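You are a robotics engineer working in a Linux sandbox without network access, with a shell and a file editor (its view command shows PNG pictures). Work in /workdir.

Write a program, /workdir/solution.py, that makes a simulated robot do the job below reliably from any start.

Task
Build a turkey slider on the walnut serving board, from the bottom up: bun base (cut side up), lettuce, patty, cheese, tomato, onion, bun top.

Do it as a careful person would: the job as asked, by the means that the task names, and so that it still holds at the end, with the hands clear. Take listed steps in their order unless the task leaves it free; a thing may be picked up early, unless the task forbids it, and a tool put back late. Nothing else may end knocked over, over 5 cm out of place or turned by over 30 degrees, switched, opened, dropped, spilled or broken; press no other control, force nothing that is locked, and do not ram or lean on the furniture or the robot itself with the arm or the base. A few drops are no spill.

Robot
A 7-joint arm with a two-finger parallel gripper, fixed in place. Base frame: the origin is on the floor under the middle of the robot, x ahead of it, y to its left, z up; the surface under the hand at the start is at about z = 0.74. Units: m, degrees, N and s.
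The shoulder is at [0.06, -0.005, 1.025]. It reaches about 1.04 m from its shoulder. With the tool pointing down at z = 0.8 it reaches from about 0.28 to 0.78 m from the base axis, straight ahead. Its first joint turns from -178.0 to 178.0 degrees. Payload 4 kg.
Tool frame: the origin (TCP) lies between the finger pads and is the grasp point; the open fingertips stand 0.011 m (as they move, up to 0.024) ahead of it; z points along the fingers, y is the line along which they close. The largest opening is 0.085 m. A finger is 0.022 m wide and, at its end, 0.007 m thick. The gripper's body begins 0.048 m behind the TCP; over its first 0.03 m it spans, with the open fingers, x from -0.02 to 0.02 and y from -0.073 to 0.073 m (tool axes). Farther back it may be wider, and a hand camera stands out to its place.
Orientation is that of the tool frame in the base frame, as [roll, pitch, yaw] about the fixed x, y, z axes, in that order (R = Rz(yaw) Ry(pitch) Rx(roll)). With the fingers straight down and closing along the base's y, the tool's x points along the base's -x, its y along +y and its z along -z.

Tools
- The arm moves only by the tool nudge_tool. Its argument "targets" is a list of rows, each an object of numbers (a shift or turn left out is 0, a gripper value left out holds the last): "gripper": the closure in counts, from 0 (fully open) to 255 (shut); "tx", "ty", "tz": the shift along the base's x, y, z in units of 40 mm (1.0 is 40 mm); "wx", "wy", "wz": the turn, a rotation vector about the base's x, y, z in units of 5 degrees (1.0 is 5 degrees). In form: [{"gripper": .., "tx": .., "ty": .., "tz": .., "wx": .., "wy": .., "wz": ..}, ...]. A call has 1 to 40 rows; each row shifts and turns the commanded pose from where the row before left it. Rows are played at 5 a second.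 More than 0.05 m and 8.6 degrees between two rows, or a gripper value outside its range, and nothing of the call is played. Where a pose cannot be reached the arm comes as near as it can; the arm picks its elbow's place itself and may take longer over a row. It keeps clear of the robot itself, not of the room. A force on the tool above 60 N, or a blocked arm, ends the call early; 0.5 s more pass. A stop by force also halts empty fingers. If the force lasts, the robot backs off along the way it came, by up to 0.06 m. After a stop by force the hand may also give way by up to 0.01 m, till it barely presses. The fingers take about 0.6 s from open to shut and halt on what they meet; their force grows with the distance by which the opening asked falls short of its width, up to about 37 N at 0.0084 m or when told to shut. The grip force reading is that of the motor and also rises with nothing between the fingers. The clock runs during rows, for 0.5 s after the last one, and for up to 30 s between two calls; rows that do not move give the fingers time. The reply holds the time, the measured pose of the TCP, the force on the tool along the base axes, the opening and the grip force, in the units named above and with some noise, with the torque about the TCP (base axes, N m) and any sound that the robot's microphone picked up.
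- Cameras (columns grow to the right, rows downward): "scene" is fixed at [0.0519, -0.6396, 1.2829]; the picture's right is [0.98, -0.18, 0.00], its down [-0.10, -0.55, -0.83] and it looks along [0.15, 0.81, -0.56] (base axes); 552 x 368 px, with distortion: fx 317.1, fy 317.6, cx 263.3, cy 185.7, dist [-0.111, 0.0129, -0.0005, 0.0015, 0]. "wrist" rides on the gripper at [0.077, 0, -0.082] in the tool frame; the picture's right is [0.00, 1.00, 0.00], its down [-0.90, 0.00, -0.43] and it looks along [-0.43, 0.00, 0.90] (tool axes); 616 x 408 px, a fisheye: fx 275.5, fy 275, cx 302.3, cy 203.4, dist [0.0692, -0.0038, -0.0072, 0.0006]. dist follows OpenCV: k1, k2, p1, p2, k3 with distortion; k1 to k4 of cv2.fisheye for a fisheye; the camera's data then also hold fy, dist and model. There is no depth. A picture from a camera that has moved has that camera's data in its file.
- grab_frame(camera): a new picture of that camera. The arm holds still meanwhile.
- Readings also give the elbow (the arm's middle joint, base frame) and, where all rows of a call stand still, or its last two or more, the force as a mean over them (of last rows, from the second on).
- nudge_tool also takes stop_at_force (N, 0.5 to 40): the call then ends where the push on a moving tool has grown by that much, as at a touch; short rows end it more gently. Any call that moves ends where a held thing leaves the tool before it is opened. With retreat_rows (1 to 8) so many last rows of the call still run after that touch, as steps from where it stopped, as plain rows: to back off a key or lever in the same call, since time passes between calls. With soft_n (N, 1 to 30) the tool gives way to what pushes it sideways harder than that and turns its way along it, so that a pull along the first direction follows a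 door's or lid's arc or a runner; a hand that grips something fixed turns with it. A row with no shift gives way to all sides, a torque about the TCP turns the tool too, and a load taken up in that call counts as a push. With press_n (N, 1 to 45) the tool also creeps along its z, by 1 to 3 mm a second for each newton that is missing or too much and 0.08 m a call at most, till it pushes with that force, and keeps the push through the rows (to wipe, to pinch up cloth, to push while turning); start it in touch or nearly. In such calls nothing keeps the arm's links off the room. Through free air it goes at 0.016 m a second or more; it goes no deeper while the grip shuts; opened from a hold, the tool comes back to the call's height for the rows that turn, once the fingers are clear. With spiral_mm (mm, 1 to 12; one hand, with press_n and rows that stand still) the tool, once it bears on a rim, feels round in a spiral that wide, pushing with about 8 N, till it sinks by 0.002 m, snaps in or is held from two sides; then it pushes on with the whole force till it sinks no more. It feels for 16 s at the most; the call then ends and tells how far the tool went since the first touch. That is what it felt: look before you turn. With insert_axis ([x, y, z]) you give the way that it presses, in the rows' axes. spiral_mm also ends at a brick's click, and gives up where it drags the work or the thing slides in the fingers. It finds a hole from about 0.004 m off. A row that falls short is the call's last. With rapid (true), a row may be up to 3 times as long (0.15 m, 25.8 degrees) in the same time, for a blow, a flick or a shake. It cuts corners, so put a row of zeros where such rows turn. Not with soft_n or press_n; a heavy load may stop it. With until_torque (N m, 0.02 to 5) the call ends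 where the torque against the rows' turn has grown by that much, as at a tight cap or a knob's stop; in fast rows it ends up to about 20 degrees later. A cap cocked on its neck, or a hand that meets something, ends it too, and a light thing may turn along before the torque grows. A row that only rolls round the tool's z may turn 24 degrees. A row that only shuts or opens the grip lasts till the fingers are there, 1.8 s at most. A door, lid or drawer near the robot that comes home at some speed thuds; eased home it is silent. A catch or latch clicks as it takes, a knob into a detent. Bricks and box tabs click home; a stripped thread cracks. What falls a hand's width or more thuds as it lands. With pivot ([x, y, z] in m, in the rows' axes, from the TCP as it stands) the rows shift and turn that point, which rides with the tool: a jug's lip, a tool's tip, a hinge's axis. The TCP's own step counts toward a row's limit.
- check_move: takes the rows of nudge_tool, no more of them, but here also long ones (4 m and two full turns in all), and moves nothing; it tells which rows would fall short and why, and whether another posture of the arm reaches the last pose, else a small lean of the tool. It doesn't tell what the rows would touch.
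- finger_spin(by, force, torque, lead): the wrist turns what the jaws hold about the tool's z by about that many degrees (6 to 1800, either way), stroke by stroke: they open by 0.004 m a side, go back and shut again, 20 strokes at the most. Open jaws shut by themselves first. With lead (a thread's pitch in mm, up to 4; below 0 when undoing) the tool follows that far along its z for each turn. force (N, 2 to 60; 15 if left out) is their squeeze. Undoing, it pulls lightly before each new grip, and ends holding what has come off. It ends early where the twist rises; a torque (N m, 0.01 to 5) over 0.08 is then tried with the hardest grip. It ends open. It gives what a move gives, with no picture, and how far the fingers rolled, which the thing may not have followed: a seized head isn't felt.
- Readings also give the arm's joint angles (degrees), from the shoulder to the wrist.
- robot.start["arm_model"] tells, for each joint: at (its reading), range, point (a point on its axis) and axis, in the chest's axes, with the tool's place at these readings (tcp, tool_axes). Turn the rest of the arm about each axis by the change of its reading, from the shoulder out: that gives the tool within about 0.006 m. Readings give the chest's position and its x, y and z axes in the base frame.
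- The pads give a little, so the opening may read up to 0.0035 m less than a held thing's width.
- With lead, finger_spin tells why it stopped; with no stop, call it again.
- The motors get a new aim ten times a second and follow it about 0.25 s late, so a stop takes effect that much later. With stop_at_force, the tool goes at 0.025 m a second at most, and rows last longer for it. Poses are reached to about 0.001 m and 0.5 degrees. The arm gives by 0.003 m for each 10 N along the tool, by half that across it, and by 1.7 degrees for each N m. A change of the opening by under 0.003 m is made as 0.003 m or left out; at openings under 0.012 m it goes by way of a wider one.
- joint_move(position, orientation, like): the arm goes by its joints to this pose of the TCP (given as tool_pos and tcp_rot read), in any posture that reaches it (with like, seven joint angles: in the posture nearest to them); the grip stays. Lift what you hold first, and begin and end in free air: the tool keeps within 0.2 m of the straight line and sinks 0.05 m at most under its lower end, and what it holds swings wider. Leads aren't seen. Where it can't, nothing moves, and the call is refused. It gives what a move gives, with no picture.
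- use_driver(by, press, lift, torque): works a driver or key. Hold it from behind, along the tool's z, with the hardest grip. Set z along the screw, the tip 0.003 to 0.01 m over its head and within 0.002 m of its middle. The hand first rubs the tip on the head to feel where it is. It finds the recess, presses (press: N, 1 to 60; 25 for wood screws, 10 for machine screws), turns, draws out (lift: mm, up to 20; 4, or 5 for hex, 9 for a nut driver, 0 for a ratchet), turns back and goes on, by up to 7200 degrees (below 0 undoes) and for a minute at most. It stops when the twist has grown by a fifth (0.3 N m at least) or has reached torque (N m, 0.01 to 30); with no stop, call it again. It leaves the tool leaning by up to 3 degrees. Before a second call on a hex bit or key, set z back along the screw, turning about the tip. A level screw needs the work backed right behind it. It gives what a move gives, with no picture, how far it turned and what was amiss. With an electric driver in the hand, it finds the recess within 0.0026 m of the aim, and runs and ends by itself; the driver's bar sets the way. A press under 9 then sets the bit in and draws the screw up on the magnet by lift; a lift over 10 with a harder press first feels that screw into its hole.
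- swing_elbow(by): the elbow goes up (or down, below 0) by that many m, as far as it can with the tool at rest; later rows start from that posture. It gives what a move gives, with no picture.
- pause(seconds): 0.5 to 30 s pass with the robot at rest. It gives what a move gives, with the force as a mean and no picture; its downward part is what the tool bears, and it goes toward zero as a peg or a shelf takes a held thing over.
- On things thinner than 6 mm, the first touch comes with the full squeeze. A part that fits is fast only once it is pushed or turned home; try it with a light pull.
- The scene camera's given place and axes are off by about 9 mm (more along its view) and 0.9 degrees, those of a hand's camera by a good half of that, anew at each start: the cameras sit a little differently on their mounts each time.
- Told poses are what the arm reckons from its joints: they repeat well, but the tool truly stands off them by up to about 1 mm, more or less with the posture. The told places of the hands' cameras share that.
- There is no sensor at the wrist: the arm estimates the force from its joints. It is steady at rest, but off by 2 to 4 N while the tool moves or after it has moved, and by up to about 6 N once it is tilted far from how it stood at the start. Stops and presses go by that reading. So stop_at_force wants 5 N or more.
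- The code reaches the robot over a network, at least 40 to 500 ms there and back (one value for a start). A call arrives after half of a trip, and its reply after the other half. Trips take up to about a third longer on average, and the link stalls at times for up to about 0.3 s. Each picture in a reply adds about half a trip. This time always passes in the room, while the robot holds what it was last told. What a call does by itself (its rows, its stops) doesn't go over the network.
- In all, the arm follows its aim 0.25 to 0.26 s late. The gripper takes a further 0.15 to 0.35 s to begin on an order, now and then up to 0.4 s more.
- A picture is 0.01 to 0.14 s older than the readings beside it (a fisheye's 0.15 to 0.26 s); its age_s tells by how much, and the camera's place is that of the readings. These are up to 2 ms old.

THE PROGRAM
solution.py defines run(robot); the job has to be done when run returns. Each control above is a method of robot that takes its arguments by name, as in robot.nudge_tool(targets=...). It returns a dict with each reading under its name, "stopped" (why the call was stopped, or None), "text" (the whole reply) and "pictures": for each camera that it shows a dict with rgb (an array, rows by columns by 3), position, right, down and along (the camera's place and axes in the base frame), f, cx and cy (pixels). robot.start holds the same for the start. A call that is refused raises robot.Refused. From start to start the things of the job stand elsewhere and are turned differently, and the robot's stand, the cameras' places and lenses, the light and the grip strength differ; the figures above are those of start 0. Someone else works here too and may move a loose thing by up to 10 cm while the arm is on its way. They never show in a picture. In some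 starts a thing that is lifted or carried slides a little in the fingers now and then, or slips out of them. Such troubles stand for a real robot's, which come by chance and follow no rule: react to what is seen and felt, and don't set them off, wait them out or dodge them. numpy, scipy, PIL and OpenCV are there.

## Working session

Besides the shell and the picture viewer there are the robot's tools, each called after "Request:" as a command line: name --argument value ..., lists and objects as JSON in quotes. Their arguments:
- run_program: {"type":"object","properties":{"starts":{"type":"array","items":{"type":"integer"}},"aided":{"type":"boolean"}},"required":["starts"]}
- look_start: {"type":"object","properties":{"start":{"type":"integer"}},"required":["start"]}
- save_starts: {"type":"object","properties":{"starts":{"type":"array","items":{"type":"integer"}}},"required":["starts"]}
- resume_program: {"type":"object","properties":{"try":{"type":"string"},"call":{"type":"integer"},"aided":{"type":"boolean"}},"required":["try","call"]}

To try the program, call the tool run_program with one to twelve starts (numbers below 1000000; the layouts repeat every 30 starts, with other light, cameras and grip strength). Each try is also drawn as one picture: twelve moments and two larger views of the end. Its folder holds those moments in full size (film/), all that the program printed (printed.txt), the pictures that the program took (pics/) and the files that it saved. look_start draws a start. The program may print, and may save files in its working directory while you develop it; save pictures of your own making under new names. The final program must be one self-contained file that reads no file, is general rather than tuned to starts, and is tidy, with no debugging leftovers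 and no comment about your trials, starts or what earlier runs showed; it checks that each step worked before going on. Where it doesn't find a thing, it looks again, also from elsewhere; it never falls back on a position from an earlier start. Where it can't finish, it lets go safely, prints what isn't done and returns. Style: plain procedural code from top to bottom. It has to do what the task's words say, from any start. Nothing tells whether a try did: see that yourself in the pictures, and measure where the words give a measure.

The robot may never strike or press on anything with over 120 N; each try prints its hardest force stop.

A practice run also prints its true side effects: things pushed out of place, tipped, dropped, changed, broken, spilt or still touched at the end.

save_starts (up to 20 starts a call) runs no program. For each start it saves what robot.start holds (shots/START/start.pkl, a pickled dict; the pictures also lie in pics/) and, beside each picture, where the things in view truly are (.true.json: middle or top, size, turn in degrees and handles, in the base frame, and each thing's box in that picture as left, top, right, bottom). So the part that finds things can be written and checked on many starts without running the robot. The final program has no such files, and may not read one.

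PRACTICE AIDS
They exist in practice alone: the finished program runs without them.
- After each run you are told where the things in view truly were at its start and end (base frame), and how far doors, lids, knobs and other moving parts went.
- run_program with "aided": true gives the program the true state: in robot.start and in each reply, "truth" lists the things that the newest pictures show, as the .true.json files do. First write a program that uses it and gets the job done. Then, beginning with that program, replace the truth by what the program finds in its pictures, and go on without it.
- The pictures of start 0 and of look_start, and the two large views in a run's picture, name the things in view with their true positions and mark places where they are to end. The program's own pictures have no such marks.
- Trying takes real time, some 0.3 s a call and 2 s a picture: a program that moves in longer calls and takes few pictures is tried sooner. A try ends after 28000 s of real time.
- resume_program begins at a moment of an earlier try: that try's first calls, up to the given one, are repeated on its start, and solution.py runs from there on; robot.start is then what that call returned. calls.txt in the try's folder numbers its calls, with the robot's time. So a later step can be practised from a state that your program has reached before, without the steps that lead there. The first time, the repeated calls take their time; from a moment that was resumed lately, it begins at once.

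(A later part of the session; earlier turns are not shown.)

```bash
cd /workdir; ls; ls dev dev/src runs; wc -l dev/src/*; cat dev/src/a_head.py dev/src/b_vision.py
```

```text
dev
pics
runs
shots
solution.py
start0
dev:
cam.py
clean.py
col.pkl
collect.py
colstat.py
crops.py
hs.py
lib0.py
m_scene_0.png
m_scene_12.png
m_scene_18.png
m_scene_24.png
m_scene_6.png
m_wrist_0.png
m_wrist_12.png
m_wrist_18.png
m_wrist_24.png
m_wrist_6.png
mk.sh
mont.py
mont2.py
mos.py
mounts.pkl
o_0.png
o_15.png
off.py
pics.py
prep.py
s.png
scat.py
set_bun_base.pkl
set_bun_top.pkl
set_onion.pkl
set_patty.pkl
set_tomato.pkl
sheet.py
src
t1.py
t2.py
t3.py
t4.py
t5.py
t6.py
t7.py
t8.py
wrap.py

dev/src:
a_head.py
b_vision.py
c_find.py
d_plan.py
e_move.py
f_task.py

runs:
002_start1
004_start10
005_start10
006_start10
007_start10
008_start10
008_start4
008_start7
008_start9
009_start10
010_start0
010_start10
010_start2
010_start3
010_start6
010_start9
011_start10
011_start12
011_start25
011_start7
012_start10
012_start12
012_start25
013_start120
013_start121
013_start125
013_start128
013_start132
013_start135
013_start136
013_start138
013_start139
013_start140
013_start144
013_start146
014_start0
014_start10
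014_start4
  113 dev/src/a_head.py
  157 dev/src/b_vision.py
  238 dev/src/c_find.py
  163 dev/src/d_plan.py
   81 dev/src/e_move.py
  287 dev/src/f_task.py
 1039 total
"""Build a turkey slider on the walnut serving board, guided by the wrist camera.

A pose is a pair (position, axes): the TCP and a matrix whose columns are the tool's axes.
Lengths are in metres and angles in degrees.
"""
import itertools

import cv2
import numpy as np
from scipy.optimize import least_squares
from scipy.spatial.transform import Rotation

UP = np.array([0.0, 0.0, 1.0])
TABLE = 0.74
WORKSPACE = np.array([[0.24, -0.52], [0.98, 0.70]])

SHOULDER = np.array([0.06, -0.005, 1.025])
WRIST_TO_TCP = 0.31
WRIST_RANGE = (0.27, 0.722)
CAMERA = np.array([0.077, 0.0, -0.082])
FULL_OPENING = 0.085
HOVER = 0.075

# The layers from the bottom up. "grip" is the opening that holds one without denting it.
LAYERS = {
    "bun base": dict(radius=0.0296, height=0.017, grip=0.0522),
    "lettuce": dict(radius=0.031, height=0.0015, grip=0.0018),
    "patty": dict(radius=0.028, height=0.015, grip=0.051),
    "cheese": dict(radius=0.031, height=0.002, grip=0.003),
    "tomato": dict(radius=0.0257, height=0.009, grip=0.0479),
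    "onion": dict(radius=0.0237, height=0.008, grip=0.0438),
    "bun top": dict(radius=0.0298, height=0.028, grip=0.0526),
}
# Circles (radius, height above the middle) whose hull is the outline that a picture shows.
RIMS = {
    "bun base": [(0.0285, 0.008)],
    "patty": [(0.0226, -0.0075), (0.027, -0.004), (0.027, 0.004), (0.0226, 0.0075)],
    "tomato": [(0.0243, -0.0045), (0.0254, -0.002), (0.0254, 0.002), (0.0243, 0.0045)],
    "onion": [(0.021, -0.004), (0.023, -0.002), (0.0235, 0.002), (0.0227, 0.004)],
    "bun top": [(0.028, -0.014), (0.03, -0.009), (0.0286, -0.003), (0.026, 0.003),
                (0.0215, 0.0085), (0.011, 0.0125)],
}
SHEETS = ("lettuce", "cheese")
BOARDS = {
    "walnut board": dict(size=(0.16, 0.13), height=0.016),
    "white board": dict(size=(0.23, 0.20), height=0.009),
    "blue board": dict(size=(0.23, 0.20), height=0.009),
}
CARD_RISE, CARD_HEIGHT = 1.9, 0.27
TABLE_COLOUR = np.array([1.0, 0.806, 0.524])
WOOD_HUE = 35.5

# What the robot knows: its last reading, the camera's corrections and where things lie.
world = {}


def unit(vector):
    return vector / np.linalg.norm(vector, axis=-1, keepdims=True)


def heading(angle):
    """The level unit vector (or vectors) at this angle from the base's x axis."""
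    angle = np.radians(angle)
    return np.stack([np.cos(angle), np.sin(angle), np.zeros_like(angle)], axis=-1)


def bearing(vector):
    return float(np.degrees(np.arctan2(vector[1], vector[0])))


def angle_between(a, b):
    return np.degrees(np.arccos(np.clip(a @ b, -1, 1)))


def turn(axis, angle):
    return Rotation.from_rotvec(np.asarray(axis) * angle, degrees=True).as_matrix()


def lean(normal):
    """The smallest rotation that takes the vertical to this normal."""
    axis = np.cross(UP, normal)
    return turn(axis / (np.linalg.norm(axis) + 1e-12), angle_between(normal, UP))


def tool_axes(yaw, pitch=0.0):
    """Fingers down and camera toward yaw; pitch swings the fingertips toward the camera's side."""
    return turn(UP, yaw) @ turn([0, 1, 0], -pitch) @ np.diag([1.0, -1.0, -1.0])


def fingertip(opening):
    """How far the fingertips stand ahead of the TCP; they swing on a link as they close."""
    return np.sqrt(0.0575**2 - (opening / 2 - 0.0055) ** 2) - 0.033


def box_points(xs, ys, zs, spacing):
    """A lattice that fills the box between these limits."""
    ticks = [np.linspace(a, b, int(np.ceil(abs(b - a) / spacing)) + 1) for a, b in (xs, ys, zs)]
    return np.array(list(itertools.product(*ticks)))


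def hand_parts(opening):
    """Points in the tool frame: pad and knuckle of each finger, then the body and the camera."""
    tip, parts = fingertip(opening), []
    for side in (-1, 1):
        inner = side * opening / 2
        parts.append(np.vstack([
            box_points((-0.011, 0.011), (inner, inner + side * thick), (tip - back,) * 2, 0.008)
            for back, thick in ((0, 0.007), (0.018, 0.011), (0.038, 0.018))]))
        parts.append(box_points((-0.02, 0.02), (inner - side * 0.006, inner + side * 0.032),
                                (tip - 0.042, -0.06), 0.025))
    parts.append(box_points((-0.038, 0.038), (-0.073, 0.073), (-0.07, -0.15), 0.04))
    parts.append(box_points((0.06, 0.105), (-0.03, 0.03), (-0.068, -0.125), 0.03))
    return parts


# ---------------------------------------------------------------- pictures

def camera_pose(view, mount=None):
    """The camera's place and its right, down and along axes, with the mount's error taken out."""
    mount = world["mount"] if mount is None else mount
    return (view["position"] + mount[:3] @ view["axes"],
            Rotation.from_rotvec(mount[3:]).as_matrix() @ view["axes"])


def project(view, points, mount=None):
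    position, axes = camera_pose(view, mount)
    local = (points - position) @ axes.T
    sideways = np.linalg.norm(local[..., :2], axis=-1, keepdims=True) + 1e-9
    angle = np.arctan2(sideways, local[..., 2:])
    bent = angle * np.polyval([*view["dist"][::-1], 1], np.minimum(angle, 1.3) ** 2)
    return local[..., :2] / sideways * bent * view["focal"] + view["middle"]


def sample(image, pixels):
    pixels = pixels.astype(np.float32)
    return cv2.remap(image, pixels[..., 0], pixels[..., 1], cv2.INTER_LINEAR)


def plane(low, high, z, step):
    """A grid of points on a level plane; x runs along the rows and y down the columns."""
    x, y = np.meshgrid(np.arange(low[0], high[0], step), np.arange(low[1], high[1], step))
    return np.dstack([x, y, np.full_like(x, z)])


def free_pixels(view):
    """1 where the picture may show food or boards; 0 on the hand, the card and the lens's rim."""
    free = np.zeros(view["raw"].shape[:2], np.uint8)
    cv2.circle(free, tuple(int(c) for c in view["middle"]), int(1.08 * view["focal"][0]), 1, -1)
    free[-25:] = 0
    position, axes = view["pose"]
    for part in hand_parts(view["opening"])[:4]:
        hull = cv2.convexHull(project(view, position + part @ axes.T).astype(np.int32))
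        cv2.fillConvexPoly(free, hull, 0)
        cv2.polylines(free, [hull], True, 0, 6 if world["mount"].any() else 50)
    if world["card"]:
        (left, right), back = world["card"]["foot"], world["card"]["back"]
        slope = CARD_HEIGHT * (UP + back / CARD_RISE)
        corners = [left, right, right + slope, left + slope, left]
        border = np.vstack([np.linspace(a, b, 20) for a, b in zip(corners, corners[1:])])
        cv2.fillPoly(free, [project(view, border).astype(np.int32)], 0)
    return free.astype(np.float32)


def make_view(picture, pose, opening):
    view = dict(position=np.array(picture["position"]), pose=pose, opening=opening,
                axes=np.array([picture["right"], picture["down"], picture["along"]]),
                focal=np.array([picture["f"], picture["fy"]]), dist=np.array(picture["dist"]),
                middle=np.array([picture["cx"], picture["cy"]]),
                raw=cv2.GaussianBlur(picture["rgb"].astype(np.float32), (0, 0), 0.7))
    view["free"] = free_pixels(view)
    return view


def table_pixels(view):
    """The colours that a view shows over the near part of the table."""
    pixels = project(view, plane((0.26, -0.4), (0.8, 0.55), TABLE, 0.01))
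    return sample(view["raw"], pixels)[sample(view["free"], pixels) > 0.99] + 1


def white_balance(views):
    """Channel gains that give the table its known colour."""
    colours = np.vstack([table_pixels(view) for view in views])
    ratios = np.log(colours / colours[:, :1])
    wood = np.median(ratios, axis=0)
    for _ in range(3):
        wood = np.median(ratios[np.abs(ratios - wood).max(axis=1) < 0.2], axis=0)
    return (TABLE_COLOUR / np.exp(wood)).astype(np.float32)


def to_hsv(rgb):
    """Hue from -90 to 270, so that reds and purples lie together; saturation; value."""
    hue, saturation, value = cv2.split(cv2.cvtColor(rgb, cv2.COLOR_RGB2HSV))
    return (hue + 90) % 360 - 90, saturation, value


def develop(view):
    """Balance a view's colours and scale them so that the table has a value of 1."""
    hue, saturation, value = to_hsv((table_pixels(view) * world["gains"])[None])
    wood = (np.abs(hue - WOOD_HUE) < 3.5) & (saturation > 0.33)
    if wood.sum() > 20:
        world["exposure"] = float(np.median(value[wood]))
    view["rgb"] = view["raw"] * world["gains"] / world["exposure"]
    view["hsv"] = hue, saturation, value = to_hsv(view["rgb"])
    wood = (hue > 32) & (saturation > 0.28) & (saturation < 0.65) & (value > 0.5)
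    view["wood hue"] = WOOD_HUE + 1
    for _ in range(3):
        weight = (wood & (hue < view["wood hue"] + 2)).astype(np.float32)
        view["wood hue"] = WOOD_HUE + (cv2.blur((hue - WOOD_HUE) * weight, (121, 121))
                                       / (cv2.blur(weight, (121, 121)) + 0.1))


def ramp(x, start, end):
    return np.clip((x - start) / (end - start), 0, 1)


def band(x, low, high, soft):
    return ramp(x, low - soft, low + soft) * ramp(x, high + soft, high - soft)


def likeness(view, name):
    """For each pixel, from 0 to 1, how well its colour suits this thing.

    Hue carries most of the weight, as shadows and glare hardly change it.
    """
    hue, saturation, value = view["hsv"]
    brown = band(hue, 17.5, 30.5, 1.5) * ramp(saturation, 0.2, 0.3) * ramp(value, 0.15, 0.25)
    chroma = saturation * value
    if name == "bun base":
        return (band(hue - view["wood hue"], 2.5, 20, 1.5) * band(saturation, 0.26, 0.56, 0.04)
                * ramp(value, 0.65, 0.85))
    if name == "lettuce":
        return band(hue, 64, 115, 4) * ramp(saturation, 0.2, 0.35) * ramp(value, 0.2, 0.3)
    if name == "cheese":
        return band(hue, 39.5, 60, 1.5) * ramp(saturation, 0.45, 0.58) * ramp(value, 0.4, 0.6)
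    if name == "tomato":
        return band(hue, 0, 17.5, 2) * ramp(saturation, 0.15, 0.3) * ramp(value, 0.25, 0.4)
    if name == "onion":
        return band(hue, -70, 4, 4) * ramp(saturation, 0.04, 0.1) * ramp(value, 0.2, 0.3)
    if name == "patty":
        return brown * ramp(chroma, 0.15, 0.35)
    if name == "bun top":
        golden = band(hue, 25, 37.5, 1.5) * ramp(saturation, 0.62, 0.72)
        return np.maximum(brown, golden) * ramp(chroma, 0.2, 0.4)
    if name == "sesame":
        yellower, brighter = (cv2.morphologyEx(image, cv2.MORPH_TOPHAT, np.ones((5, 5)))
                              for image in (hue, view["rgb"][..., 1]))
        return ramp(yellower, 1, 4) * ramp(brighter, 0.03, 0.12)
    if name == "walnut board":
        return brown
    if name == "blue board":
        return band(hue, 185, 240, 5) * ramp(saturation, 0.12, 0.22) * ramp(value, 0.25, 0.35)
    return ramp(saturation, 0.32, 0.24) * ramp(value, 0.55, 0.7) * band(hue, 20, 130, 5)


def overhead(views, name, grid):
    """The likeness to a thing on a level grid, blended from the views, and where they see it."""
    total, weights = 0, 0
    for view in views:
        pixels = project(view, grid)
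        distance = np.linalg.norm(grid - view["position"], axis=-1)
        weight = sample(view["free"], pixels) / distance**6
        total = total + weight * sample(likeness(view, name), pixels)
        weights = weights + weight
    return (total / (weights + 1e-6)).astype(np.float32), weights > 0


def disc_mean(image, inner, outer):
    y, x = np.ogrid[-int(outer):int(outer) + 1, -int(outer):int(outer) + 1]
    kernel = ((np.hypot(x, y) >= inner) & (np.hypot(x, y) <= outer)).astype(np.float32)
    return cv2.filter2D(image, -1, kernel / kernel.sum())
```

```bash
cd /workdir; cat dev/src/c_find.py
```

```text
# ---------------------------------------------------------------- finding things

def patch(views, name, centre, reach, step):
    """The convex outline of the largest patch of a thing's colour on the level through centre.

    Returns its corners and the share of it that is cut off from view, or None.
    """
    grid = plane(centre - reach, centre + reach, centre[2], step)
    match, seen = overhead(views, name, grid)
    mask = cv2.morphologyEx((match > 0.5).astype(np.uint8), cv2.MORPH_OPEN, np.ones((5, 5)))
    contours = cv2.findContours(mask, cv2.RETR_EXTERNAL, cv2.CHAIN_APPROX_NONE)[0]
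    if not contours:
        return None
    contour = max(contours, key=cv2.contourArea)
    clear = cv2.erode(seen.astype(np.uint8), np.ones((5, 5)), borderValue=0)
    hull = cv2.convexHull(contour)[:, 0]
    return (grid[hull[:, 1], hull[:, 0], :2].astype(np.float32),
            1 - clear[contour[:, 0, 1], contour[:, 0, 0]].mean())


def centroid(outline):
    moments = cv2.moments(outline * 1000)
    return np.array([moments["m10"], moments["m01"]]) / max(moments["m00"], 1e-9) / 1000


def calibrate(views, marks):
    """Find the error of the camera's mount from the middles of things seen from several sides.

    marks maps each thing to its rough middle; only the sheets' heights are taken as known.
    """
    sightings = []
    for view in views:
        for index, (name, mark) in enumerate(marks.items()):
            if angle_between(unit(view["position"] - mark), UP) > 45:
                continue
            found = patch([view], name, mark, 0.06, 0.0007)
            if found is None or found[1] > 0:
                continue
            if 0.75 < cv2.contourArea(found[0]) / (np.pi * LAYERS[name]["radius"] ** 2) < 1.45:
                middle = np.append(centroid(found[0]), mark[2])
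                sightings.append((view, index, project(view, middle)))
    start = np.concatenate([np.zeros(6), *marks.values()])
    spread = np.concatenate([[0.006] * 3, [0.01] * 3,
                             *[[1, 1, 0.0005 if name in SHEETS else 0.01] for name in marks]])

    def errors(x):
        seen = [(project(view, x[6 + 3 * i:9 + 3 * i], x[:6]) - pixel) / 0.3
                for view, i, pixel in sightings]
        return np.concatenate([(x - start) / spread, *seen])

    result = least_squares(errors, start, loss="soft_l1", f_scale=1.5, x_scale=0.01)
    world["mount"] = result.x[:6]
    return len(sightings), np.median(np.abs(result.fun[len(start):])) * 0.3


def outline(view, name, centre, normal, directions):
    """The points of a round thing's outline that lie farthest along each picture direction."""
    circle = heading(np.arange(0, 360, 5.0))
    rims = np.vstack([radius * circle + height * UP for radius, height in RIMS[name]])
    pixels = project(view, centre + rims @ lean(normal).T)
    return pixels[np.argmax(directions @ pixels.T, axis=1)]


def edges(view, name, points, directions, reach):
    """Search across an expected outline for the real one; returns its points and which are clear."""
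    offsets = np.arange(-reach - 6, reach + 6.1, 0.5)
    pixels = points[:, None] + offsets[:, None] * directions[:, None]
    match = sample(likeness(view, name), pixels)
    step = cv2.filter2D(match, -1, np.float32([[1 / 10] * 10 + [0] + [-1 / 10] * 10]))
    liking = step * (np.abs(offsets) <= reach) - 0.15 * (offsets / reach) ** 2
    rough = np.argmax(liking, axis=1)
    colours = np.log(sample(view["rgb"], pixels) + 0.05)
    if name == "bun base":
        change = np.gradient(colours[..., 0] - colours[..., 1], axis=1)
    else:
        change = np.linalg.norm(np.gradient(colours - 0.8 * colours.mean(axis=2, keepdims=True),
                                            axis=1), axis=2)
    fine = np.argmax(change * np.exp(-((offsets - offsets[rough, None]) / 4) ** 2), axis=1)
    rays = np.arange(len(points))
    free = sample(view["free"], points[:, None])[:, 0] > 0.99
    return pixels[rays, fine], free & (step[rays, rough] > 0.3), free


def fit_disc(views, name, centre, normal=UP, stiffness=1.0):
    """Fit a round thing's middle and normal to its outline in the views.

    Stiffness says how firmly the given height and normal are believed. Also returns the
    share of the outline that matches, in the view where it matches worst.
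    """
    directions = heading(np.arange(0, 360, 6.0))[:, :2]
    start = np.concatenate([centre, normal[:2], [0]])
    belief = np.array([0, 0, 100 * stiffness, 3 * stiffness, 3 * stiffness, 2])

    def shape(x):
        return x[:3], unit(np.append(x[3:5], np.sqrt(max(1 - x[3:5] @ x[3:5], 0.01))))

    def gaps(x):
        return [np.sum((outline(view, name, *shape(x), directions) - points) * directions, axis=1)
                + x[5] for view, (points, _, _) in zip(views, found)]

    def errors(x):
        return np.concatenate([(x - start) * belief,
                               *[gap[clear] for gap, (_, clear, _) in zip(gaps(x), found)]])

    x = start
    for reach in (16, 8, 4):
        found = [edges(view, name, outline(view, name, *shape(x), directions), directions, reach)
                 for view in views]
        x = least_squares(errors, x, loss="soft_l1", f_scale=0.7, max_nfev=25,
                          x_scale=[0.001, 0.001, 0.001, 0.05, 0.05, 1]).x
    quality = min(np.sum(clear & (np.abs(gap) < 2.5)) / max(free.sum(), 30)
                  for gap, (_, clear, free) in zip(gaps(x), found))
    return *shape(x), quality


def fit_sheet(views, name, centre):
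    """A sheet's middle, the direction of its sides and how much of it shows, or None.

    The height is triangulated if there are several views, else taken from centre.
    """
    outlines = [patch([view], name, centre, 0.06, 0.0007) for view in views]
    if any(found is None or found[1] > 0.1 for found in outlines):
        return None
    middles = [np.append(centroid(found[0]), centre[2]) for found in outlines]
    if len(views) > 1:
        rays = [unit(middle - camera_pose(view)[0]) for middle, view in zip(middles, views)]
        across = [np.eye(3) - np.outer(ray, ray) for ray in rays]
        middles = [np.linalg.solve(sum(across), sum(a @ m for a, m in zip(across, middles)))]
    share = np.mean([cv2.contourArea(found[0]) for found in outlines]) / (
        np.pi * LAYERS[name]["radius"] ** 2)
    return middles[0], cv2.minAreaRect(outlines[-1][0] * 1000)[2], share


def spot(views, name, low, high, z, avoid=()):
    """Where between two corners a round patch of a layer's colour stands out most, and how well."""
    step = 0.002
    radius = LAYERS[name]["radius"] / step
    grid = plane(low[:2] - 0.05, high[:2] + 0.05, z, step)
    match = overhead(views, name, grid)[0]
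    score = disc_mean(match, 0, 0.95 * radius) - disc_mean(match, 1.1 * radius, 1.5 * radius)
    score[np.any((grid[..., :2] < low[:2]) | (grid[..., :2] > high[:2]), axis=-1)] = -1
    for place in avoid:
        score[np.linalg.norm(grid[..., :2] - place[:2], axis=-1) < 0.035] = -1
    best = np.unravel_index(np.argmax(score), score.shape)
    return grid[best], float(score[best])


def beyond_edge(points, centre, yaw, size):
    """How far points lie outside a rectangle; negative inside it."""
    local = (points[..., :2] - centre[:2]) @ turn(UP, yaw)[:2, :2]
    return np.max(np.abs(local) - np.array(size) / 2, axis=-1)


def find_board(views, name, low, high):
    """Match a board's rectangle to the views; returns its middle and yaw, or None."""
    size, top = BOARDS[name]["size"], TABLE + BOARDS[name]["height"]
    grid = plane(low[:2], high[:2], top, 0.005)
    match, seen = overhead(views, name, grid)
    match = (2 * match - 1) * seen
    best = (0.0, None)
    for yaw in range(0, 180, 4):
        edge = beyond_edge(plane((-0.18, -0.18), (0.181, 0.181), 0, 0.005), np.zeros(2), yaw, size)
        inside, around = edge < 0, (edge >= 0) & (edge < 0.02)
        score = cv2.filter2D(match, -1, np.float32(inside / inside.sum() - around / around.sum()),
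                             borderType=cv2.BORDER_CONSTANT)
        if score.max() > best[0]:
            best = (score.max(), [*grid.reshape(-1, 3)[np.argmax(score), :2], yaw])
    if best[0] < 0.9:
        return None
    grid = plane(np.array(best[1][:2]) - 0.17, np.array(best[1][:2]) + 0.17, top, 0.0015)
    match, seen = overhead(views, name, grid)
    border = seen & (np.abs(beyond_edge(grid, best[1], best[1][2], size)) < 0.012)

    def errors(x):
        return ramp(beyond_edge(grid[border], x, x[2], size), 0.004, -0.002) - match[border]

    x = least_squares(errors, best[1], x_scale=[0.001, 0.001, 1]).x
    return dict(centre=np.array([x[0], x[1], top]), yaw=x[2])


def find_card(views):
    """The foot of the recipe card: the long near edge of the white patch behind the boards."""
    grid = plane((0.55, WORKSPACE[0, 1]), WORKSPACE[1], TABLE, 0.003)
    white = overhead(views, "white board", grid)[0] > 0.5
    for name, board in world["boards"].items():
        white &= beyond_edge(grid, board["centre"], board["yaw"], BOARDS[name]["size"]) > 0.015
    white = cv2.morphologyEx(white.astype(np.uint8), cv2.MORPH_OPEN, np.ones((2, 2)))
    best = (0.2, None)
    for contour in cv2.findContours(white, cv2.RETR_EXTERNAL, cv2.CHAIN_APPROX_SIMPLE)[0]:
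        hull = cv2.approxPolyDP(cv2.convexHull(contour), 3, True)[:, 0]
        corners = grid[hull[:, 1], hull[:, 0]]
        for a, b in zip(corners, np.roll(corners, 1, axis=0)):
            if abs(a[1] - b[1]) > max(best[0], abs(a[0] - b[0])):
                back = unit(np.cross(a - b, UP)) * np.sign(a[1] - b[1])
                if (corners.mean(axis=0) - a) @ back > 0.02:
                    best = (abs(a[1] - b[1]), dict(foot=(a, b), back=back))
    return best[1]


def map_boards(views):
    """Find the boards and the card. The stack is taken to go wherever its board goes."""
    before = world["boards"].get("walnut board")
    for name in BOARDS:
        board = find_board(views, name, *WORKSPACE)
        if board:
            world["boards"][name] = board
    if before:
        shift = world["boards"]["walnut board"]["centre"] - before["centre"]
        for name in world["stack"] if np.linalg.norm(shift) > 0.008 else ():
            world["things"][name]["centre"] += shift
    world["card"] = world["card"] or find_card(views)
    for view in views:
        view["free"] = free_pixels(view)


def map_food(views):
    """Find roughly where each layer that is not yet on the stack lies."""
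    loose = [name for name in LAYERS if name not in world["stack"]]
    stack = [world["things"][name]["centre"] for name in world["stack"][-1:]]
    found = {}
    for name in loose:
        avoid = world["mistakes"][name] + (stack if name != loose[0] else [])
        if name == "bun top" and "patty" in found:
            avoid = avoid + [found["patty"]]
        centre, score = spot(views, name, *WORKSPACE, TABLE + 0.015, avoid)
        world["things"].pop(name, None)
        if score > 0.3:
            found[name] = centre
    if "patty" in found and "bun top" in found:
        def seeds(centre):
            return overhead(views, "sesame", plane(centre - 0.013, centre + 0.013, centre[2], 0.001))[0].mean()

        found["patty"], found["bun top"] = sorted((found["patty"], found["bun top"]), key=seeds)
    for name, centre in found.items():
        centre[2] = ground(centre, 0.01, loose) + LAYERS[name]["height"] / 2
        world["things"][name] = dict(centre=centre, normal=UP)
```

```bash
cd /workdir; cat dev/src/d_plan.py dev/src/e_move.py
```

```text
# ---------------------------------------------------------------- planning

def ground(points, margin, skip=()):
    """The height of the highest thing within a margin of each point, leaving out some layers."""
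    height = np.full(points.shape[:-1], TABLE)
    for name, board in world["boards"].items():
        over = beyond_edge(points, board["centre"], board["yaw"], BOARDS[name]["size"]) < margin
        height = np.maximum(height, over * board["centre"][2])
    for name, thing in world["things"].items():
        if name not in skip:
            radius = LAYERS[name]["radius"]
            offset = points[..., :2] - thing["centre"][:2]
            top = thing["centre"][2] + LAYERS[name]["height"] / 2 + radius * np.hypot(*thing["normal"][:2])
            height = np.maximum(height, (np.linalg.norm(offset, axis=-1) < radius + margin) * top)
    if world["card"]:
        (left, right), back = world["card"]["foot"], world["card"]["back"]
        depth = (points - left) @ back + margin + 0.012
        aside = np.abs((points - (left + right) / 2) @ unit(left - right))
        over = aside < np.linalg.norm(left - right) / 2 + margin + 0.015
        height = np.maximum(height, TABLE + over * np.minimum(depth * CARD_RISE, CARD_HEIGHT))
    return height


def hand_points(*openings):
    """Points on the hand at these openings and on what it holds, in the tool frame."""
    points = [part for opening in openings for part in hand_parts(opening)]
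    if world["held"]:
        name, centre, normal = (world["held"][key] for key in ("name", "centre", "normal"))
        drop = 0.015 if name in SHEETS else LAYERS[name]["height"] / 2
        rim = LAYERS[name]["radius"] * heading(np.arange(0, 360, 30.0)) @ lean(normal).T
        points.append(centre - drop * normal + rim)
    return np.vstack(points)


def clearance(poses, points, margin, skip=()):
    """The least height of these tool points over the things under them, in any of the poses."""
    placed = np.vstack([position + points @ axes.T for position, axes in poses])
    return np.min(placed[:, 2] - ground(placed, margin, skip))


def reachable(pose):
    wrist = pose[0] - WRIST_TO_TCP * pose[1][:, 2]
    return WRIST_RANGE[0] < np.linalg.norm(wrist - SHOULDER) < WRIST_RANGE[1]


def backed_off(pose, distance):
    return pose[0] - distance * pose[1][:, 2], pose[1]


def raised(pose, height):
    return pose[0] + height * UP, pose[1]


def blend(start, end, fractions):
    """Poses between two poses. The yaw never crosses 180 degrees, where the wrist's range ends."""
    normals = [-pose[1][:, 2] for pose in (start, end)]
    yaws = [bearing(lean(n).T @ pose[1][:, 0]) for n, pose in zip(normals, (start, end))]
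    return [(start[0] + f * (end[0] - start[0]),
             lean(unit(normals[0] + f * (normals[1] - normals[0])))
             @ tool_axes(yaws[0] + f * (yaws[1] - yaws[0]))) for f in fractions]


def route(start, end, points):
    """The lowest and straightest way between two poses that stays clear and within reach."""
    room = min(0.02, clearance([start, end], points, 0.015) - 0.002)
    for pull, lift in itertools.product((0, 0.05, 0.1, 0.2), (None, 0, 0.02, 0.04, 0.07, 0.11)):
        corners = [end]
        if lift is not None:
            top = max(start[0][2], end[0][2]) + lift
            corners[:0] = [(np.array([max(p[0] - pull, min(p[0], 0.45)), p[1], top]), axes)
                           for p, axes in (start, end)]
        poses = [pose for a, b in zip([start] + corners, corners)
                 for pose in blend(a, b, np.linspace(0.05, 1, 20))]
        if all(map(reachable, poses[4:])) and clearance(poses, points, 0.015) >= room:
            return corners
    return None


def viewpoints(target, side):
    """Poses that show a place from the left or the right, the most slanted first."""
    outward, points = bearing(target - SHOULDER), hand_points(FULL_OPENING)
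    for (roll, aside), distance, pitch in itertools.product(
            ((22, 22), (10, 25), (0, 15), (0, 5)), (0.21, 0.26), (0, 10, 20, 30, -10, 40, -20)):
        axes = turn(heading(outward), -side * roll) @ tool_axes(outward, pitch)
        ray = axes @ unit(np.array([-0.17, side * np.tan(np.radians(aside)), 1]))
        pose = (target - distance * ray - axes @ CAMERA, axes)
        if reachable(pose) and clearance([pose], points, 0.02) > 0.025:
            yield pose


def stack_top():
    """The point on which the next layer is to lie."""
    top = world["boards"]["walnut board"]["centre"].copy()
    if world["stack"]:
        top[:2] = world["things"]["bun base"]["centre"][:2]
    return top + UP * sum(LAYERS[name]["height"] for name in world["stack"])


def hand_pose(name, bottom, normal, yaw, pitch):
    """The pose in which the fingers hold a layer whose underside has this middle and normal."""
    axes = lean(normal) @ tool_axes(yaw, pitch)
    slant = np.sin(np.radians(pitch))
    tips = bottom + (0.0015 + 0.011 * abs(slant)) * normal
    if name not in SHEETS:
        tips = tips + np.clip(0.016 * slant, -0.004, 0.004) * lean(normal) @ heading(yaw)
    return tips - fingertip(LAYERS[name]["grip"]) * axes[:, 2], axes


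def openings(name):
    """The openings with which a layer is approached, held and let go."""
    if name in SHEETS:
        return 0.029, LAYERS[name]["grip"], 0.013
    width = 2 * LAYERS[name]["radius"]
    return width + 0.016, LAYERS[name]["grip"], width + 0.01


def placing_yaw(name, bottom, pitch):
    """The yaw nearest to straight outward in which a layer can be set down here, or None."""
    points = np.vstack([part for opening in openings(name)[1:] for part in hand_parts(opening)])
    for offset in sorted(range(-100, 101, 10), key=abs):
        yaw = bearing(bottom - SHOULDER) + offset
        poses = [raised(hand_pose(name, bottom, UP, yaw, pitch), h) for h in (0, 0.04, 0.08)]
        if all(map(reachable, poses)) and clearance(poses, points, 0.004, [name]) > 0:
            return yaw
    return None


def plan_grasp(name, shunned):
    """The yaw and pitch that grip a layer most squarely, with room for the hand, or None."""
    thing = world["things"][name]
    bottom = thing["centre"] - thing["normal"] * LAYERS[name]["height"] / 2
    points, outward = hand_points(*openings(name)[:2]), bearing(bottom - SHOULDER)
    first = (thing["yaw"] - outward) % 10 if name in SHEETS else 0
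    best = (np.inf, None)
    for pitch in sorted(range(-30, 46, 3), key=abs):
        if abs(pitch) >= best[0] or placing_yaw(name, stack_top(), pitch) is None:
            continue
        for yaw in outward + first + np.arange(-100, 100, 10):
            pose = hand_pose(name, bottom, thing["normal"], yaw, pitch)
            poses = [pose, backed_off(pose, 0.03), backed_off(pose, HOVER), raised(pose, 0.04)]
            cost = abs(pitch) + 0.04 * abs(yaw - outward) + 50 * abs(pose[1][2, 1])
            cost += sum(8 for other in shunned if abs((yaw - other + 90) % 180 - 90) < 25)
            if name in SHEETS:
                cost += 0.4 * abs((yaw - thing["yaw"] + 45) % 90 - 45)
            if cost >= best[0] or not all(map(reachable, poses)):
                continue
            gaps = [clearance(poses, points, margin, [name]) for margin in (0.002, 0.006)]
            cost += 8 * (gaps[1] < 0) + 8000 * max(0, 0.0005 - gaps[0])
            if gaps[0] > -0.003 and cost < best[0]:
                best = (cost, (yaw, pitch))
    return best[1]


def free_place(name, pitch):
    """The nearest bare place on the table on which the held layer can be set down."""
    places = plane((0.36, -0.35), (0.75, 0.5), TABLE, 0.02).reshape(-1, 3)
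    places = places[ground(places, 0.06, [name]) == TABLE]
    for place in sorted(places, key=lambda p: np.linalg.norm(p - current_pose()[0])):
        if placing_yaw(name, place, pitch) is not None:
            return place
    return None


# ---------------------------------------------------------------- moving

def current_pose():
    reading = world["reading"]
    return (np.array(reading["tool_pos"]),
            Rotation.from_euler("xyz", reading["tcp_rot"], degrees=True).as_matrix())


def counts(opening):
    return int(round(255 * (1 - opening / FULL_OPENING)))


def play(robot, rows, **options):
    """Play rows; True if nothing stopped them."""
    for first in range(0, len(rows), 40):
        world["reading"] = robot.nudge_tool(targets=rows[first:first + 40], **options)
        if world["reading"]["stopped"]:
            return False
    return True


def rows_along(start, end, step):
    """Rows that ease from one pose to another, moving by about step at the most."""
    swing = sum(angle_between(start[1][:, k], end[1][:, k]) for k in (0, 2))
    count = int(np.ceil(1.5 * max(np.linalg.norm(end[0] - start[0]) / step, swing / 7, 0.1)))
    even = np.linspace(0, 1, count + 1)
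    poses = blend(start, end, even**2 * (3 - 2 * even))
    rows = []
    for (p0, a0), (p1, a1) in zip(poses, poses[1:]):
        values = [*(p1 - p0) / 0.04, *Rotation.from_matrix(a1 @ a0.T).as_rotvec(degrees=True) / 5]
        rows.append(dict(zip(("tx", "ty", "tz", "wx", "wy", "wz"), map(float, values))))
    return rows


def move(robot, corners, step, opening=None, **options):
    """Go through these poses in straight lines; True if the tool got to the last one."""
    rows = [] if opening is None else [{"gripper": counts(opening)}]
    for start, end in zip([current_pose()] + corners, corners):
        rows += rows_along(start, end, step) + [{"tz": 0.0}]
    return play(robot, rows, **options) and np.linalg.norm(current_pose()[0] - corners[-1][0]) < 0.005


def set_grip(robot, opening):
    play(robot, [{"gripper": counts(opening)}] * 3)


def reset_posture(robot):
    """Go by the joints to a high pose with the elbow up and the camera facing outward."""
    x, y, z = current_pose()[0]
    if z < 0.95:
        move(robot, [(np.array([min(x, 0.65), y, 0.95]), current_pose()[1])], 0.03)
    yaw = bearing(np.array([0.45, y]))
    world["reading"] = robot.joint_move(position=[0.45, float(y), 1.02], orientation=[180, -15, yaw],
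                                        like=[yaw, 15, 0, 95, 0, 70, 0])


def travel(robot, pose, opening=None):
    """Go to a pose by a clear way, slowly if something is held; True on arrival."""
    points = hand_points(world["reading"]["grip_width"], opening or world["reading"]["grip_width"])
    corners = route(current_pose(), pose, points)
    if corners is None:
        return False
    return move(robot, corners, 0.02 if world["held"] else 0.045, opening)


def look(robot):
    picture = robot.grab_frame(camera="wrist")["pictures"]["wrist"]
    view = make_view(picture, current_pose(), world["reading"]["grip_width"])
    if world["gains"] is not None:
        develop(view)
    return view


def look_from(robot, poses):
    """A view from the first of these poses that the hand gets to, or None."""
    for pose in itertools.islice(poses, 4):
        if travel(robot, pose, FULL_OPENING):
            return look(robot)
    return None
```

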